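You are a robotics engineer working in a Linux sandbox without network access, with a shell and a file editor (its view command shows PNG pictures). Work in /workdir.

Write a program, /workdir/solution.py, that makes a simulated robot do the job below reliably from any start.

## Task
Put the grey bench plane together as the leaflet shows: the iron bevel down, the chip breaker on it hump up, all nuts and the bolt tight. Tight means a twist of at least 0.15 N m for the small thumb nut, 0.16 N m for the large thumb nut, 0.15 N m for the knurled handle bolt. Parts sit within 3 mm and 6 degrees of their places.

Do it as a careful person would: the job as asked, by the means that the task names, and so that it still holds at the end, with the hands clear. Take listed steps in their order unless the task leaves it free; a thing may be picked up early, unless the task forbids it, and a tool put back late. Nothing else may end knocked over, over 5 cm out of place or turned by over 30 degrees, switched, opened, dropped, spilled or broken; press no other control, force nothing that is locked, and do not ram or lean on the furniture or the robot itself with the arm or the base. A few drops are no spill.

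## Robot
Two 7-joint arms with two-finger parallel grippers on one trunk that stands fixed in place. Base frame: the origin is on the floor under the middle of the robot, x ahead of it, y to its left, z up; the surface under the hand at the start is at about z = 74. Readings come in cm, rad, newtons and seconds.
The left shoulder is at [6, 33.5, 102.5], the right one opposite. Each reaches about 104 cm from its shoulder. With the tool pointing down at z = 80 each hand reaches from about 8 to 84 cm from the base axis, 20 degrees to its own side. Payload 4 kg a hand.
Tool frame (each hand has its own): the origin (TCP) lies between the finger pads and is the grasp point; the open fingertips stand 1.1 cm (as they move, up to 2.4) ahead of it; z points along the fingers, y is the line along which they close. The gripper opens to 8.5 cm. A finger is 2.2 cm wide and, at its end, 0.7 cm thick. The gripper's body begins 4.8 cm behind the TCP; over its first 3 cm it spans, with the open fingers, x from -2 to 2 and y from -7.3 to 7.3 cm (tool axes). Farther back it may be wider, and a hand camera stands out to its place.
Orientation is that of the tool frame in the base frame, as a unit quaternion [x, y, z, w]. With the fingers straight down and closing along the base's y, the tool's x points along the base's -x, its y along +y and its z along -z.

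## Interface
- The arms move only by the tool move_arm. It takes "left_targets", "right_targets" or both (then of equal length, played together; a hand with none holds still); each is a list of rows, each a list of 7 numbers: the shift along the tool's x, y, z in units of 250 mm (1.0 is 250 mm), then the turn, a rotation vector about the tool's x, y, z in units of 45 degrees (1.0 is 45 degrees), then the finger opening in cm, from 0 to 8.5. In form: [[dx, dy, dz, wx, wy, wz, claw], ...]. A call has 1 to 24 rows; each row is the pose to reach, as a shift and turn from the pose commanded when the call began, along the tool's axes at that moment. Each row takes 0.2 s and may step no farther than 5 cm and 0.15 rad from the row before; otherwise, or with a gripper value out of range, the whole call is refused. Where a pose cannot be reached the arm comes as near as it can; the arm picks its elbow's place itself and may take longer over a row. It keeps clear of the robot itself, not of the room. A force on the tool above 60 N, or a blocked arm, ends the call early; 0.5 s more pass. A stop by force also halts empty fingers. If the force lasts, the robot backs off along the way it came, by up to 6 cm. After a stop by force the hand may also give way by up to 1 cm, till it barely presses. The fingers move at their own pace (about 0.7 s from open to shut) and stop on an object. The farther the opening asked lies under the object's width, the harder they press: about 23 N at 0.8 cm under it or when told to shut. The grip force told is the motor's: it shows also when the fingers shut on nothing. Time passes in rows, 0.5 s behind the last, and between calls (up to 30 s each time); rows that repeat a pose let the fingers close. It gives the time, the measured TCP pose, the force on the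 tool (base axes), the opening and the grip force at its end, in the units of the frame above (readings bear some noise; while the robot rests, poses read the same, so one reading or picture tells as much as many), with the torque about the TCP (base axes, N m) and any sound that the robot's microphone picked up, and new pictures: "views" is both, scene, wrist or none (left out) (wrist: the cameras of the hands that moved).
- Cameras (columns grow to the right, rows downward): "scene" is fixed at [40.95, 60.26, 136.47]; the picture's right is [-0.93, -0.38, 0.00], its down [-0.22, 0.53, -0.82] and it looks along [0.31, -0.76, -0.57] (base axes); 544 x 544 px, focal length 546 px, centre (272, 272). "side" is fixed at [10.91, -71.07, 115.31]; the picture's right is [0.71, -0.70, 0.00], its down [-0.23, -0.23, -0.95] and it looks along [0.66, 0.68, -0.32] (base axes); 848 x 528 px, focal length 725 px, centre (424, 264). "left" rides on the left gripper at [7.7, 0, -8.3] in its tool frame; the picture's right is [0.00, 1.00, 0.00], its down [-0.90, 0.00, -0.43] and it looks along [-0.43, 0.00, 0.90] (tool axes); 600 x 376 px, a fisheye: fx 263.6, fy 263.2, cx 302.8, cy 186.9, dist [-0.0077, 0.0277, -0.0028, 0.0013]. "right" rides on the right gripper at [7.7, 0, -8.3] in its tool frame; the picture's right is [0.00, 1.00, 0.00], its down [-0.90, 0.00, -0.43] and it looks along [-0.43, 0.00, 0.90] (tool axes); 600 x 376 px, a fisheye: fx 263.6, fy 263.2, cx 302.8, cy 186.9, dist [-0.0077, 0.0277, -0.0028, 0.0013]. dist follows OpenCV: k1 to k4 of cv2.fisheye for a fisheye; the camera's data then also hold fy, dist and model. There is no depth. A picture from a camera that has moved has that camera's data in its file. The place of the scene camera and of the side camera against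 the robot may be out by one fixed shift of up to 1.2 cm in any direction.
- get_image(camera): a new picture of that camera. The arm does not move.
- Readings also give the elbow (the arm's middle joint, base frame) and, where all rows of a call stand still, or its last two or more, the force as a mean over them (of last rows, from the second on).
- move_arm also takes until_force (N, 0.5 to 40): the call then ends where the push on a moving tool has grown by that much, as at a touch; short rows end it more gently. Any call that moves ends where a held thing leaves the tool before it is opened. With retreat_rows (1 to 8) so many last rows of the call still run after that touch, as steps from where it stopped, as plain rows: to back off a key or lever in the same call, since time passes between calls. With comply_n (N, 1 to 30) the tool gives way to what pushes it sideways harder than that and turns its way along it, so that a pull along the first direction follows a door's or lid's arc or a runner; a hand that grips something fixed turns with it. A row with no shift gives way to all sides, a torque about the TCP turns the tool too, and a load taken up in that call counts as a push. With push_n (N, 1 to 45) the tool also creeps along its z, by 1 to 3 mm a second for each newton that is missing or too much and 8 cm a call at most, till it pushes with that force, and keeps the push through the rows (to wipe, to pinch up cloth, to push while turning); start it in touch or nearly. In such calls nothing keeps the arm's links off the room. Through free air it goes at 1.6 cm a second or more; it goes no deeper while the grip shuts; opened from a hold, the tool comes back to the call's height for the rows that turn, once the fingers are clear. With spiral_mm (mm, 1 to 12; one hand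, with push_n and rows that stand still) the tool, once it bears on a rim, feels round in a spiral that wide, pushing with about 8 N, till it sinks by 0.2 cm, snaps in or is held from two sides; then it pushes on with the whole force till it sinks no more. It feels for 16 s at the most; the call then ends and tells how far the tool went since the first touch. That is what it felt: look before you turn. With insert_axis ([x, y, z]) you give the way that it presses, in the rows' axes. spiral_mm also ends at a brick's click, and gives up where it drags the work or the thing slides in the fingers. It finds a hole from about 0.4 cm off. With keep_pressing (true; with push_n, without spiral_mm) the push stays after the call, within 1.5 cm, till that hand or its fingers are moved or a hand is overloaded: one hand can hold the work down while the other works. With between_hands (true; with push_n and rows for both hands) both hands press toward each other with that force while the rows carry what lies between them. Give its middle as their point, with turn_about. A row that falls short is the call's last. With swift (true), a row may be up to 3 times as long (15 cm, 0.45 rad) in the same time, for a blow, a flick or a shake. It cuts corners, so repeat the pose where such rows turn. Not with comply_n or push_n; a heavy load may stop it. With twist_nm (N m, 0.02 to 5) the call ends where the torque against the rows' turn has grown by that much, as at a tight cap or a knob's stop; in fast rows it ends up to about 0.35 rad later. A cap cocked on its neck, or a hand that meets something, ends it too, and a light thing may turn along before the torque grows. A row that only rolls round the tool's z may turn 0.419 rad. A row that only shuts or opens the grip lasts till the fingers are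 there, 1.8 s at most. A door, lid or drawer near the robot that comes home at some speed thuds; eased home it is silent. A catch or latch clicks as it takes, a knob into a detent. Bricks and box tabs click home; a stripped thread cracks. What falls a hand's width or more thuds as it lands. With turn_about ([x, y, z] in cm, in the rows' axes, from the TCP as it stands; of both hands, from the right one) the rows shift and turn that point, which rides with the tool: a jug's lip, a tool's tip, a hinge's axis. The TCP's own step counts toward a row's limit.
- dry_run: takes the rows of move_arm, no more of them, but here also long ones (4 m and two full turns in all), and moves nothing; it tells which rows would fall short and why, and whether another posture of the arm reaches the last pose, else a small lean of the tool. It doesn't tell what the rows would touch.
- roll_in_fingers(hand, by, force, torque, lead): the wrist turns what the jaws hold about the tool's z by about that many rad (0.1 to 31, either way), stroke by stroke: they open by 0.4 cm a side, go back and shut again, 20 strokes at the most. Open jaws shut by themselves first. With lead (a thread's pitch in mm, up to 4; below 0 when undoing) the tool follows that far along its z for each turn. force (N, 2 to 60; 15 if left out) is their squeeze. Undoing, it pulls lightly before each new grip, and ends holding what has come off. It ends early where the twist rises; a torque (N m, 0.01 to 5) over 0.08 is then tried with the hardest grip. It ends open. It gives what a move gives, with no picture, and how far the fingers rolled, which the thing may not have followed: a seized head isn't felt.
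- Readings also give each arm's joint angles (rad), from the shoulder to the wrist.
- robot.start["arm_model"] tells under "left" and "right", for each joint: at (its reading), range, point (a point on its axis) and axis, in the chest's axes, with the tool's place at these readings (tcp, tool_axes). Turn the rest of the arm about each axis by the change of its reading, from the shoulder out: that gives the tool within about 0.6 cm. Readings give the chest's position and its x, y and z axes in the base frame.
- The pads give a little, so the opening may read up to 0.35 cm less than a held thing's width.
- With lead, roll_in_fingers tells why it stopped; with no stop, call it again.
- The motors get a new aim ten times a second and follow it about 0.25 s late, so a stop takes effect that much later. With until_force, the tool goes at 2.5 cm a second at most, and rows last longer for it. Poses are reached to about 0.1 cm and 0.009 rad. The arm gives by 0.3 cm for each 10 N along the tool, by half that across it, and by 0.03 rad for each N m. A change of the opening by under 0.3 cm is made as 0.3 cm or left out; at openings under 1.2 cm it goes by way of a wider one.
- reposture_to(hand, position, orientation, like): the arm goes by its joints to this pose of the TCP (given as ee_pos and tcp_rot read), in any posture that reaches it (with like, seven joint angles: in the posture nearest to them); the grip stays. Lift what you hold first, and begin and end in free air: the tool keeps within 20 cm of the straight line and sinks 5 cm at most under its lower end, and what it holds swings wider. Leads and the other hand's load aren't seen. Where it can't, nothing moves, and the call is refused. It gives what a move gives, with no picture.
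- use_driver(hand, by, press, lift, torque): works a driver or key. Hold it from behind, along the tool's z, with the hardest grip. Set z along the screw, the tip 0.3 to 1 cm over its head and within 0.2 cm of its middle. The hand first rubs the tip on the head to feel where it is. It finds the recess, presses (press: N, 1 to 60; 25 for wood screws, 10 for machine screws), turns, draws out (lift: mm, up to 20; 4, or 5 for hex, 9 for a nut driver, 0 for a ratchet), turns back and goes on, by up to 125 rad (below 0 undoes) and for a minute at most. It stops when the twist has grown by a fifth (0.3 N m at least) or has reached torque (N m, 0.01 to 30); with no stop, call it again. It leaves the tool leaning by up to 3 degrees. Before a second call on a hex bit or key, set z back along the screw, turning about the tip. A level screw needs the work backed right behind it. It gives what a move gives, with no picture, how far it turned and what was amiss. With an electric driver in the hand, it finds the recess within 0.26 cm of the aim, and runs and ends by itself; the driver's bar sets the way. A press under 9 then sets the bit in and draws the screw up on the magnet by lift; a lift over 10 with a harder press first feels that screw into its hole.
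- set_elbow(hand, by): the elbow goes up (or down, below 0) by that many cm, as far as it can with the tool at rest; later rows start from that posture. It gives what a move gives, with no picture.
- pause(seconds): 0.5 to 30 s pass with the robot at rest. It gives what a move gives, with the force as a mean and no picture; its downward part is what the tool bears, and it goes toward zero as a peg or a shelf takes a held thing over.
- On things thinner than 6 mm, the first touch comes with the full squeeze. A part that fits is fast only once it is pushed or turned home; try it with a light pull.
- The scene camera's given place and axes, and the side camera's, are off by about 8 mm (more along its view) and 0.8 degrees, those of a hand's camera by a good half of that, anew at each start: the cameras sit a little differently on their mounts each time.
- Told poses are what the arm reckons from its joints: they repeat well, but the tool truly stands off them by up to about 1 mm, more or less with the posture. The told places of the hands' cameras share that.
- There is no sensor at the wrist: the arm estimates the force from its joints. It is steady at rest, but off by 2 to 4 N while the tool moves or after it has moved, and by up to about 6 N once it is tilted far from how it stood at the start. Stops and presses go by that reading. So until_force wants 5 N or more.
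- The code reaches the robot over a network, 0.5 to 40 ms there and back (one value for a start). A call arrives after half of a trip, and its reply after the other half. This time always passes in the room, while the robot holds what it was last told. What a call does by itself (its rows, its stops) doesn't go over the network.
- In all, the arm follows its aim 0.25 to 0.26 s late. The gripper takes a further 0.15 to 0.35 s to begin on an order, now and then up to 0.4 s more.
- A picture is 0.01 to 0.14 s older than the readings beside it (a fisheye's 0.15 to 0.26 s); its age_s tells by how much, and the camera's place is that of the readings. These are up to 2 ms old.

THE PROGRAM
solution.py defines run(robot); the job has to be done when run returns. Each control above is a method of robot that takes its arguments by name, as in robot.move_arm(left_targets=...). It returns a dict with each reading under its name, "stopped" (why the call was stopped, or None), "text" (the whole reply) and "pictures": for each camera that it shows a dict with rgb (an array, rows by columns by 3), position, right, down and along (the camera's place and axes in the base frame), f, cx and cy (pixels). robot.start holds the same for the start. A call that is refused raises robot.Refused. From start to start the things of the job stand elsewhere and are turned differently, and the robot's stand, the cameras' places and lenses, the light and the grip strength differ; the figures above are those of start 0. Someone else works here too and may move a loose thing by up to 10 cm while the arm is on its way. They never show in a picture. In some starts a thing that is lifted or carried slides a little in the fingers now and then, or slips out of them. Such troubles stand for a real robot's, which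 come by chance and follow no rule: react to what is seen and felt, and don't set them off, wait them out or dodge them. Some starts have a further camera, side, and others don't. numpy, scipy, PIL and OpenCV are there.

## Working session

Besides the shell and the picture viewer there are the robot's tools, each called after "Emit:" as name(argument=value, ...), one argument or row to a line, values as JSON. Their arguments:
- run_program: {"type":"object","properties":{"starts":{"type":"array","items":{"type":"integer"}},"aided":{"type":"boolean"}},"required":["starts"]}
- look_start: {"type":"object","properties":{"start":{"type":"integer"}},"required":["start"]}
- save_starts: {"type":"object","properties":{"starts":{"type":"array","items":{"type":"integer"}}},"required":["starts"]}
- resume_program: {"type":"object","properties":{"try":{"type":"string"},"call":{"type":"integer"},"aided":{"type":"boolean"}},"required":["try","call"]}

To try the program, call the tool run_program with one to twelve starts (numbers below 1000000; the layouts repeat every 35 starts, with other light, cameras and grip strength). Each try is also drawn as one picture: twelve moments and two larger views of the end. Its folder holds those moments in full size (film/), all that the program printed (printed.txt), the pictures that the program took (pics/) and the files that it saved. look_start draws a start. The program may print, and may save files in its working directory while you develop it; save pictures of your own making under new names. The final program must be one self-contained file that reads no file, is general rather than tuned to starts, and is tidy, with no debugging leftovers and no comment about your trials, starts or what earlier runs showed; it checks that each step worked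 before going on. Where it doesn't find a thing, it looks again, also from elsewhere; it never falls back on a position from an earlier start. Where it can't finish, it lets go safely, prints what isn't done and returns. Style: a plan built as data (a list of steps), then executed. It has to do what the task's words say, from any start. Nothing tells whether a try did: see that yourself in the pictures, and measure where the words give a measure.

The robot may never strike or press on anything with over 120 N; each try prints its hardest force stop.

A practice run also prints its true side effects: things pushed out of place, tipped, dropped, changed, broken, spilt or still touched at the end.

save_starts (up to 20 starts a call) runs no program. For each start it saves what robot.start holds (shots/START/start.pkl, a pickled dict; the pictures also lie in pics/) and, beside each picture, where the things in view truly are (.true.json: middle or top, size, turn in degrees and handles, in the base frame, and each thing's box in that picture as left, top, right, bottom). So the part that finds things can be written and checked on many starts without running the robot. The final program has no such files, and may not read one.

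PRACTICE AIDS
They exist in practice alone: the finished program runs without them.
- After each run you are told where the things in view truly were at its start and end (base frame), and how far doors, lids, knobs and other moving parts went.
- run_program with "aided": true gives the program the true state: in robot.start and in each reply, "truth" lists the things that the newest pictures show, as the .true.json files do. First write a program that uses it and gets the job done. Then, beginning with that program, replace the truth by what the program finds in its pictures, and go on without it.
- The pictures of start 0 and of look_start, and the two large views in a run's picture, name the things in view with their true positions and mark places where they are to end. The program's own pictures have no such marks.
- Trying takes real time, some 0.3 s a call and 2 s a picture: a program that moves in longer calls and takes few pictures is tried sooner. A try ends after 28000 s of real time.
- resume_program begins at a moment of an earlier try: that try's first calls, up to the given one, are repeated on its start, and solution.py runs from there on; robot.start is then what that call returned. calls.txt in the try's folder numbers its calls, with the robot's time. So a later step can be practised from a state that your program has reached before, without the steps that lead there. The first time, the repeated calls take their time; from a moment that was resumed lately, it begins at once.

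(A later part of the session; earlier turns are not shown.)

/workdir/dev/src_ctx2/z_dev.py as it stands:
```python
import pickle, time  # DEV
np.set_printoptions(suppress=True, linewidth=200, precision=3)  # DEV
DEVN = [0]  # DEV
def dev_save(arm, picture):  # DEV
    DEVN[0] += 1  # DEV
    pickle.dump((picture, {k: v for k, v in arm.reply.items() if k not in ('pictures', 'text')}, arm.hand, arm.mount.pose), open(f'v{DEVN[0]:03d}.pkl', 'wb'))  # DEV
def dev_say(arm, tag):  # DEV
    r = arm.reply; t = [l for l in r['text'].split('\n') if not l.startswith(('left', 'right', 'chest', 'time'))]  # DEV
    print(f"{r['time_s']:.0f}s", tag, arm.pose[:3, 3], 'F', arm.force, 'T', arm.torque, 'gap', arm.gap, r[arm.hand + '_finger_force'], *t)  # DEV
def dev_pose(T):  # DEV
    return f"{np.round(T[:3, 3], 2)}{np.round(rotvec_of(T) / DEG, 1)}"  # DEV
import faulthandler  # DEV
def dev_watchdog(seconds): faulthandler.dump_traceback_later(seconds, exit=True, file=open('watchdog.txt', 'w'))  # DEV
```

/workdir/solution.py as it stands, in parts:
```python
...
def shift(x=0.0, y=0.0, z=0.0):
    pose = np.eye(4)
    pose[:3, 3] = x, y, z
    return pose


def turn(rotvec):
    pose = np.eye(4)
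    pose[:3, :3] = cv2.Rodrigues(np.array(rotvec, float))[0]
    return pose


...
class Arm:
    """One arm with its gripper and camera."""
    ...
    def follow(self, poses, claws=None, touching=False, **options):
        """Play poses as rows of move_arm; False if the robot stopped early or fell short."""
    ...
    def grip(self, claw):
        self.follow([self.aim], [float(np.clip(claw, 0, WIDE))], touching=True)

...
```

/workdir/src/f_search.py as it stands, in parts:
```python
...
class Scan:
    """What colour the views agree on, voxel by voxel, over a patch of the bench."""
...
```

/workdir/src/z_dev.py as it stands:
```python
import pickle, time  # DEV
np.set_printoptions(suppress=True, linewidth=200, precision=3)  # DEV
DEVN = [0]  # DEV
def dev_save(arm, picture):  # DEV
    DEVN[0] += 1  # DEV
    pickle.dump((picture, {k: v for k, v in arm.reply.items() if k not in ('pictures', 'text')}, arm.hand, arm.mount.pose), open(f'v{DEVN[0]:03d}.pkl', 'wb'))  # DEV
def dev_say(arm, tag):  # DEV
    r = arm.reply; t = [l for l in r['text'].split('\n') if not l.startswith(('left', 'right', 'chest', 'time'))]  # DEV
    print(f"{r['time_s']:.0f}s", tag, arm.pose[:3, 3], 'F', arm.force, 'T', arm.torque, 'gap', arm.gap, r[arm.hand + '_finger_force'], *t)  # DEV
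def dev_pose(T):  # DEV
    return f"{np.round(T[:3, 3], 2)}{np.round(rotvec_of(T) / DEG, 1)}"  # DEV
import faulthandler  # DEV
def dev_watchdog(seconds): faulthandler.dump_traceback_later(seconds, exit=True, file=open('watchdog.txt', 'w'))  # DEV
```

Emit:
resume_program(
  try="018_start164",
  call=116,
  aided=true,
)

```text
start 164: the program ran to its end; ended at 209 s after 63 calls; force stops 0; side effects: none; picture: runs/021_start164/film.png
truly, at the start (base frame, cm): grey plane body middle [55.3, 7.7, 77.6], turned -88.0 degrees; plane frog middle [44.5, -16.8, 75.2], turned -90.0 degrees; plane handle middle [62.9, -32.6, 79.7], turned 80.0 degrees; new plane iron middle [64.0, 35.2, 75.7], turned -90.0 degrees; blued chip breaker middle [55.0, 35.1, 75.9], turned -90.0 degrees; brass lever cap middle [47.5, 33.5, 76.0], turned -89.0 degrees; steel knob ring middle [38.9, 17.6, 74.4], turned 121.0 degrees; plane knob middle [40.3, 9.9, 76.6], turned 135.0 degrees; small thumb nut middle [47.8, 9.3, 74.9], turned -2.0 degrees; knurled handle bolt middle [66.0, -23.5, 81.2], turned -90.0 degrees; large thumb nut middle [67.4, 2.9, 74.7], turned 74.0 degrees; small thumb nut middle [46.8, 16.6, 74.9], turned -159.0 degrees; plane leaflet middle [84.8, 21.8, 87.3], turned -89.0 degrees; wide chip breaker middle [47.0, -44.0, 75.6], turned -90.0 degrees; narrow chip breaker middle [56.0, -44.0, 75.6], turned -90.0 degrees
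truly, at the end (base frame, cm): grey plane body middle [55.0, 7.9, 77.6], turned -87.0 degrees; plane frog middle [44.5, -16.8, 75.2], turned -90.0 degrees; plane handle middle [62.9, -32.6, 79.7], turned 80.0 degrees; new plane iron middle [64.0, 35.2, 75.7], turned -90.0 degrees; blued chip breaker middle [55.0, 35.1, 75.9], turned -90.0 degrees; brass lever cap middle [47.5, 33.5, 76.0], turned -89.0 degrees; steel knob ring middle [54.3, 20.0, 74.9], turned 123.0 degrees; plane knob middle [54.3, 20.0, 77.9], turned 139.0 degrees; small thumb nut middle [54.4, 20.1, 81.9], turned -150.0 degrees; knurled handle bolt middle [66.0, -23.5, 81.2], turned -90.0 degrees; large thumb nut middle [67.4, 2.9, 74.7], turned 74.0 degrees; small thumb nut middle [46.8, 16.6, 74.9], turned -159.0 degrees; plane leaflet middle [84.8, 21.8, 87.3], turned -89.0 degrees; wide chip breaker middle [47.0, -44.0, 75.6], turned -90.0 degrees; narrow chip breaker middle [56.0, -44.0, 75.6], turned -90.0 degrees
140s start [54.27 19.91 84.  ] F [ 0.1  0.9 -0.4] T [-0.07  0.04  0.06] gap 2.8 0.1 taken
144s grip [54.35 20.07 84.38] F [-0.7  2.7  0.5] T [ 0.09 -0.06  0.13] gap 2.04 20.8
84.17 84.38 [-1.6  3.4  4.3] 20.6
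83.99 84.38 [-2.4  3.8  8. ] 21.0
83.81 84.38 [-2.7  4.2  9.9] 20.6
83.63 84.26 [-2.4  3.7 11. ] 21.0
83.45 84.09 [-0.5  3.  12.2] 20.5
84.09 [ 0.1  4.  11.3]
84.08 [ 0.1  4.  11.3]
open 84.09 [ 0.5 -1.1  0.3] [([54.4, 20.1, 81.9], -151.0)]
156s grip [54.36 20.08 84.35] F [ 0.9  2.3 -0.8] T [ 0.03 -0.07  0.05] gap 2.04 12.4
84.17 84.35 [0.5 2.7 1. ] 12.1
83.99 84.35 [-0.4  3.2  4.6] 12.6
83.81 84.31 [-1.1  3.8  7.8] 12.6
83.63 84.04 [0.4 4.5 6.4] 12.5
83.45 83.85 [0.3 5.2 6.4] 12.4
83.82 [0.5 5.2 6.7]
83.81 [0.5 5.1 6.6]
open 83.82 [-0.4  0.5 -0.1] [([54.4, 20.1, 81.9], -150.0)]
free 0.05 -0.12 -0.13 -0.0066 -0.0066
free 0.05 0.04 0.04 -0.0065 -0.0085
free 0.05 -0.08 -0.08 -0.0013 -0.0032
free 0.05 0.01 0.0 -0.0026 -0.0026
free -0.05 -0.03 -0.03 0.0012 0.0012
free -0.05 0.01 0.0 -0.0027 -0.0027
free -0.05 0.07 0.08 -0.0066 -0.0046
free -0.05 0.07 0.07 -0.002 -0.002
free 0.02 0.03 0.04 -0.0054 -0.0054
free 0.02 0.08 0.07 -0.0023 -0.0023
free 0.02 0.21 0.22 -0.0074 -0.0074
free 0.02 0.06 0.06 -0.0034 -0.0053
free 0.2 0.1 0.07 -0.004 -0.004
free 0.2 0.02 0.0 -0.0041 -0.0041
free 0.2 0.05 0.06 -0.0008 -0.0025
free -0.2 0.05 0.04 -0.0014 -0.0014
free -0.2 0.0 0.02 -0.0021 -0.0021
free -0.2 -0.03 -0.04 -0.0053 -0.0014
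```

```bash
cd /workdir; tail -2 runs/018_start129/calls.txt; cat src/[a-e]_*.py src/z_dev.py > solution.py; cat >> solution.py <<'E'
def run(robot):
    dev_watchdog(1500)
    A=Arm(robot,'left'); A.claw=2.8
    def T():
        tr=robot.get_image(camera='left')['truth']
        return [int(t['yaw']) for t in tr if 'small' in t['name'] and t['centre'][2]>78 or 'body' in t['name']]
    def strokes(a,claw,n=1,step=.4):
        k=int(np.ceil(a/step)); b=int(np.ceil(a/.4)); arc=lambda k:[A.aim@turn(-Z*a*i/k) for i in range(k+1)]
        return A.follow((arc(b)+arc(k)[::-1])*n,([2.8]*(b+1)+[claw]*(k+1))*n,touching=True)
    for i in range(4):
        A.follow([A.aim@shift(z=.13)],touching=True); strokes(2.4,1.85,3); print(A.reply['time_s'],A.squeeze,A.gap,A.stopped,T())
    strokes(2.4,1.85,1); print(T())
    A.grip(2.8); A.follow([A.aim@turn(-Z*.4*i) for i in (1,2,3,4)],touching=True)
    A.grip(1.66); print('fine',A.squeeze); out=[]
    for i in range(20):
        A.follow([A.aim@turn(Z*.05)],touching=True); out.append(f"{A.gap:.2f}/{A.torque[2]:.2f}")
    print(*out,T())
    print('MARK',A.reply['time_s'])
    for claw,n,step in ((1.66,4,.1),(1.66,4,.1),(1.66,4,.4),(1.66,4,.4),(1.66,4,.4),(1.56,1,.1),(1.56,3,.4),(1.46,1,.1),(1.46,3,.4),(1.36,1,.1),(0,1,.1),(0,3,.4)):
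        strokes(.8,claw,n,step); q=A.squeeze; y=T(); out=[]
        for a in (.2,.27,.34,.4):
            strokes(a,claw,1,.1); t=A.torque[2]; g=A.gap; p=A.pose; A.grip(2.8); out.append(f"{g:.2f}/{t-A.torque[2]:.2f}"+('' if np.allclose(p,A.pose,atol=1e-6) else '*'))
        print(q,n,step,y,*out,T())
E
```

```text
123 164.1 s move_arm
124 164.1 s get_image
```

Emit:
resume_program(
  try="018_start129",
  call=124,
  aided=true,
)

```text
start 129: the program ran to its end; ended at 551 s after 176 calls; force stops 0; side effects: none; picture: runs/022_start129/film.png
truly, at the start (base frame, cm): grey plane body middle [55.3, 7.7, 77.6], turned -88.0 degrees; plane frog middle [44.5, -16.8, 75.2], turned -90.0 degrees; plane handle middle [62.9, -32.6, 79.7], turned 80.0 degrees; new plane iron middle [64.0, 35.2, 75.7], turned -90.0 degrees; blued chip breaker middle [55.0, 35.1, 75.9], turned -90.0 degrees; brass lever cap middle [47.5, 33.5, 76.0], turned -89.0 degrees; steel knob ring middle [38.9, 17.6, 74.4], turned 121.0 degrees; plane knob middle [40.3, 9.9, 76.6], turned 135.0 degrees; small thumb nut middle [47.8, 9.3, 74.9], turned -2.0 degrees; knurled handle bolt middle [66.0, -23.5, 81.2], turned -90.0 degrees; large thumb nut middle [67.4, 2.9, 74.7], turned 74.0 degrees; small thumb nut middle [46.8, 16.6, 74.9], turned -159.0 degrees
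truly, at the end (base frame, cm): grey plane body middle [55.2, 7.9, 77.6], turned -89.0 degrees; plane frog middle [44.5, -16.8, 75.2], turned -90.0 degrees; plane handle middle [62.9, -32.6, 79.7], turned 80.0 degrees; new plane iron middle [64.0, 35.2, 75.7], turned -90.0 degrees; blued chip breaker middle [55.0, 35.1, 75.9], turned -90.0 degrees; brass lever cap middle [47.5, 33.5, 76.0], turned -89.0 degrees; steel knob ring middle [54.9, 20.1, 74.9], turned 126.0 degrees; plane knob middle [54.8, 20.1, 77.9], turned 81.0 degrees; small thumb nut middle [47.8, 9.3, 74.9], turned -2.0 degrees; knurled handle bolt middle [66.0, -23.5, 81.2], turned -90.0 degrees; large thumb nut middle [67.4, 2.9, 74.7], turned 74.0 degrees; small thumb nut middle [46.8, 16.6, 74.9], turned -159.0 degrees; plane leaflet middle [84.8, 21.8, 87.3], turned -89.0 degrees; wide chip breaker middle [47.0, -44.0, 75.6], turned -90.0 degrees; narrow chip breaker middle [56.0, -44.0, 75.6], turned -90.0 degrees
180.6 0.0 1.88 None [-89]
197.1 0.1 1.88 None [-89]
213.6 0.0 1.88 None [-89]
229.9 0.1 1.88 None [-89]
[-89]
fine 0.1
1.68/-0.13 1.68/-0.23 1.68/-0.14 1.68/-0.28 1.68/-0.15 1.68/-0.21 1.68/-0.11 1.68/-0.18 1.68/-0.21 1.68/-0.08 1.68/-0.14 1.68/-0.10 1.68/-0.13 1.68/-0.26 1.68/-0.09 1.68/-0.03 1.68/-0.22 1.68/-0.02 1.68/-0.18 1.68/0.02 [-89]
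MARK 255.0
0.0 4 0.1 [-89] 1.68/-0.11* 1.68/0.00 1.68/0.11* 1.68/0.00* [-89]
0.0 4 0.1 [-89] 1.73/0.03* 1.73/-0.04* 1.68/-0.11* 1.68/0.01* [-89]
0.1 4 0.4 [-89] 1.73/0.00* 1.73/-0.02* 1.73/-0.03* 1.73/0.05* [-89]
0.1 4 0.4 [-89] 1.73/-0.01* 1.73/-0.03* 1.73/0.00* 1.73/-0.04* [-89]
0.1 4 0.4 [-89] 1.73/0.01* 1.73/-0.01* 1.73/-0.01* 1.73/-0.10* [-89]
0.1 1 0.1 [-89] 1.60/0.00* 1.60/0.01* 1.60/0.00* 1.60/0.01* [-89]
0.0 3 0.4 [-89] 1.60/0.00* 1.60/-0.13* 1.60/0.03* 1.60/0.01* [-89]
0.1 1 0.1 [-89] 1.52/0.12* 1.52/0.02* 1.52/0.03* 1.52/0.00* [-89]
0.1 3 0.4 [-89] 1.52/-0.05* 1.52/0.00* 1.52/0.00* 1.52/0.01* [-89]
0.1 1 0.1 [-89] 1.32/0.01* 1.32/0.01* 1.32/-0.01 1.32/-0.05* [-89]
32.9 1 0.1 [-89] 0.00/0.03* 0.00/0.00 0.00/0.03* 0.00/0.00* [-89]
34.0 3 0.4 [-89] 0.00/0.00* 0.00/-0.01* 0.00/-0.02* 0.00/-0.04* [-89]
```

```bash
cd /workdir; tail -3 runs/018_start94/calls.txt; python3 - <<'E'
s=open('solution.py').read()
a=s.index("    for i in range(4):\n        A.follow([A.aim@shift(z=.13)]")
s=s[:a]+'''    print(T()); assert len(T())==2
    A.grip(2.8); A.follow([A.aim@turn(-Z*.4*i) for i in (1,2,3,4)],touching=True)
    A.grip(1.55); print('fine',A.squeeze); out=[]
    for i in range(20):
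        A.follow([A.aim@turn(Z*.05)],touching=True); out.append(f"{A.gap:.2f}/{A.torque[2]:.2f}")
    print(*out,T())
    print('MARK',A.reply['time_s'])
    for claw,n,step in ((1.55,3,.1),(1.55,4,.4),(1.55,4,.4),(1.55,4,.4),(1.43,1,.1),(1.43,3,.4),(0,1,.1),(0,3,.4),(0,6,.4)):
        strokes(.8,claw,n,step); q=A.squeeze; y=T(); out=[]
        for a in (.2,.27,.34,.4):
            strokes(a,claw,1,.1); t=A.torque[2]; g=A.gap; p=A.pose; A.grip(2.8); out.append(f"{g:.2f}/{t-A.torque[2]:.2f}"+('' if np.allclose(p,A.pose,atol=1e-6) else '*'))
        print(q,n,step,y,*out,T())
'''
open('solution.py','w').write(s)
E
```

```text
171 235.1 s move_arm
172 236.2 s move_arm
173 236.2 s get_image
```

Emit:
resume_program(
  try="018_start94",
  call=173,
  aided=true,
)

```text
start 94: the program ran to its end; ended at 491 s after 127 calls; force stops 0; side effects: none; picture: runs/023_start94/film.png
truly, at the start (base frame, cm): grey plane body middle [55.3, 7.7, 77.6], turned -88.0 degrees; plane frog middle [44.5, -16.8, 75.2], turned -90.0 degrees; plane handle middle [62.9, -32.6, 79.7], turned 80.0 degrees; new plane iron middle [64.0, 35.2, 75.7], turned -90.0 degrees; blued chip breaker middle [55.0, 35.1, 75.9], turned -90.0 degrees; brass lever cap middle [47.5, 33.5, 76.0], turned -89.0 degrees; steel knob ring middle [38.9, 17.6, 74.4], turned 121.0 degrees; plane knob middle [40.3, 9.9, 76.6], turned 135.0 degrees; small thumb nut middle [47.8, 9.3, 74.9], turned -2.0 degrees; knurled handle bolt middle [66.0, -23.5, 81.2], turned -90.0 degrees; large thumb nut middle [67.4, 2.9, 74.7], turned 74.0 degrees; small thumb nut middle [46.8, 16.6, 74.9], turned -159.0 degrees
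truly, at the end (base frame, cm): grey plane body middle [55.5, 7.7, 77.6], turned -88.0 degrees; plane frog middle [44.5, -16.8, 75.2], turned -90.0 degrees; plane handle middle [62.9, -32.6, 79.7], turned 80.0 degrees; new plane iron middle [64.0, 35.2, 75.7], turned -90.0 degrees; blued chip breaker middle [55.0, 35.1, 75.9], turned -90.0 degrees; brass lever cap middle [47.5, 33.5, 76.0], turned -89.0 degrees; steel knob ring middle [55.1, 20.0, 74.9], turned 122.0 degrees; plane knob middle [55.1, 19.8, 77.9], turned 134.0 degrees; small thumb nut middle [55.1, 19.9, 81.4], turned -132.0 degrees; knurled handle bolt middle [66.0, -23.5, 81.2], turned -90.0 degrees; large thumb nut middle [67.4, 2.9, 74.7], turned 74.0 degrees; small thumb nut middle [46.8, 16.6, 74.9], turned -159.0 degrees; plane leaflet middle [84.8, 21.8, 87.3], turned -89.0 degrees; wide chip breaker middle [47.0, -44.0, 75.6], turned -90.0 degrees; narrow chip breaker middle [56.0, -44.0, 75.6], turned -90.0 degrees
[-88, -116]
fine 16.1
2.08/0.26 2.08/0.08 2.08/0.01 2.08/0.11 2.08/0.03 2.08/0.06 2.08/0.19 2.08/0.13 2.05/0.16 2.05/0.05 2.05/0.26 2.08/0.12 2.08/-0.01 2.08/0.17 2.08/-0.05 2.08/-0.01 2.08/-0.06 2.08/0.02 2.08/0.10 2.05/0.17 [-88, -119]
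MARK 254.7
18.7 3 0.1 [-88, -121] 2.05/-0.02 2.05/0.13* 2.05/-0.03* 2.05/-0.22* [-88, -121]
17.6 4 0.4 [-88, -121] 2.05/0.03* 2.05/-0.04 2.05/-0.03* 2.05/0.00* [-88, -121]
16.2 4 0.4 [-89, -122] 2.08/-0.17* 2.05/-0.04* 2.08/0.00* 2.08/-0.01 [-89, -122]
17.8 4 0.4 [-88, -122] 2.08/0.00* 2.08/-0.07* 2.08/-0.13* 2.08/0.16* [-88, -122]
18.9 1 0.1 [-88, -122] 2.08/0.28* 2.08/-0.08* 2.08/-0.16* 2.08/-0.10* [-88, -123]
19.3 3 0.4 [-88, -123] 2.08/0.03* 2.08/0.00* 2.08/-0.01* 2.08/-0.20* [-88, -124]
32.7 1 0.1 [-88, -127] 2.08/0.06* 2.08/-0.02* 2.08/0.14* 2.08/0.06* [-88, -128]
32.8 3 0.4 [-88, -129] 2.08/-0.10* 2.08/0.10* 2.08/0.14* 2.08/0.08* [-88, -130]
32.1 6 0.4 [-88, -131] 2.08/0.32* 2.08/0.25* 2.08/0.49* 2.08/0.28* [-88, -132]
```

```bash
cd /workdir; grep -n "205.6" runs/020_start164/calls.txt; python3 - <<'E'
s=open('solution.py').read()
a=s.index("    print(T()); assert")
s=s[:a]+'''    print(T()); assert len(T())==2
    A.grip(2.8); A.follow([A.aim@turn(-Z*.4*i) for i in (1,2)],touching=True)
    def t(): return round(A.reply['time_s'])
    def reset():
        for i in range(6):
            A.grip(2.8); c=A.aim; y=T()[1]; A.grip(0); A.follow([c@turn(-Z*.4*i) for i in (1,2,3)],touching=True); A.grip(2.8); A.follow([c@turn(-Z*.4*i) for i in (2,1,0)],touching=True)
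            if abs(T()[1]-y)>20: return print('loosened',i)
        print('stuck')
    def impact(n):
        c=A.aim; back=[c@turn(-Z*.4*i) for i in range(7)]
        for _ in range(n): A.follow(back+back[::-1][1:],[3.6]*7+[0]*6,touching=True)
    for name,f in (('fast',lambda:strokes(.8,0,3)),('slow',lambda:strokes(1.6,0,1,.04)),('long',lambda:strokes(2.4,0,2)),('impact',lambda:impact(2))):
        out=[t()]
        for i in range(6): f(); out.append(np.diff(T())[0])
        print(name,*out,t(),A.squeeze); reset()
'''
open('solution.py','w').write(s)
E
```

```text
131:131 205.6 s move_arm
132:132 205.6 s get_image
```

Emit:
resume_program(
  try="020_start164",
  call=132,
  aided=true,
)

```text
start 164: the program ran to its end; ended at 578 s after 210 calls; force stops 0; side effects: none; picture: runs/024_start164/film.png
truly, at the start (base frame, cm): grey plane body middle [55.3, 7.7, 77.6], turned -88.0 degrees; plane frog middle [44.5, -16.8, 75.2], turned -90.0 degrees; plane handle middle [62.9, -32.6, 79.7], turned 80.0 degrees; new plane iron middle [64.0, 35.2, 75.7], turned -90.0 degrees; blued chip breaker middle [55.0, 35.1, 75.9], turned -90.0 degrees; brass lever cap middle [47.5, 33.5, 76.0], turned -89.0 degrees; steel knob ring middle [38.9, 17.6, 74.4], turned 121.0 degrees; plane knob middle [40.3, 9.9, 76.6], turned 135.0 degrees; small thumb nut middle [47.8, 9.3, 74.9], turned -2.0 degrees; knurled handle bolt middle [66.0, -23.5, 81.2], turned -90.0 degrees; large thumb nut middle [67.4, 2.9, 74.7], turned 74.0 degrees; small thumb nut middle [46.8, 16.6, 74.9], turned -159.0 degrees; plane leaflet middle [84.8, 21.8, 87.3], turned -89.0 degrees; wide chip breaker middle [47.0, -44.0, 75.6], turned -90.0 degrees; narrow chip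 breaker middle [56.0, -44.0, 75.6], turned -90.0 degrees
truly, at the end (base frame, cm): grey plane body middle [54.4, 7.7, 77.6], turned -89.0 degrees; plane frog middle [44.5, -16.8, 75.2], turned -90.0 degrees; plane handle middle [62.9, -32.6, 79.7], turned 80.0 degrees; new plane iron middle [64.0, 35.2, 75.7], turned -90.0 degrees; blued chip breaker middle [55.0, 35.1, 75.9], turned -90.0 degrees; brass lever cap middle [47.5, 33.5, 76.0], turned -89.0 degrees; steel knob ring middle [54.2, 19.8, 74.9], turned 120.0 degrees; plane knob middle [54.2, 19.8, 77.9], turned 134.0 degrees; small thumb nut middle [54.2, 19.9, 81.4], turned -128.0 degrees; knurled handle bolt middle [66.0, -23.5, 81.2], turned -90.0 degrees; large thumb nut middle [67.4, 2.9, 74.7], turned 74.0 degrees; small thumb nut middle [46.8, 16.6, 74.9], turned -159.0 degrees; plane leaflet middle [84.8, 21.8, 87.3], turned -89.0 degrees; wide chip breaker middle [47.0, -44.0, 75.6], turned -90.0 degrees; narrow chip breaker middle [56.0, -44.0, 75.6], turned -90.0 degrees
[-87, -116]
fast 208 -34 -34 -35 -36 -36 -37 260 20.9
loosened 1
slow 273 -34 -36 -36 -37 -38 -40 345 21.2
stuck
long 381 -38 -39 -40 -40 -40 -41 447 20.8
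stuck
impact 484 -39 -39 -39 -40 -41 -41 541 21.0
stuck
```

```bash
cd /workdir
sed -n '/^def run/,$p' runs/017_start69/solution.py | cut -c1-260; cut -c1-200 runs/017_start69/printed.txt | head -40
```

```text
def run(robot):
    dev_watchdog(900); t0=time.time()
    L=Arm(robot,'left'); R=Arm(robot,'right')
    L.line(shift(32,52,106)@yawed(40))
    for A in (R,L):
        for x,y,yaw,tilt in STATIONS:
            g=shift(x,y*A.side,104)@yawed(yaw*A.side)@turn(Y*tilt*DEG); A.line(g); A.look()
            if not A.is_at(g,.3,.02): print('short',x,y)
        j=A.joints; A.grip(0); f=A.reply[A.hand+'_finger_force']; A.grip(3); A.look(); A.claw=8.5
        print(j,f)
        if A is R: R.line(shift(32,-52,106)@yawed(-40))
    print(round(t0%10000),round(time.time()-t0))
[ 0.873  0.695  0.391  0.899 -0.251  1.585 -1.436] 19.1
[ 0.791  0.691  0.197  0.883 -0.127  1.58  -1.51 ] 19.3
6336 89
```

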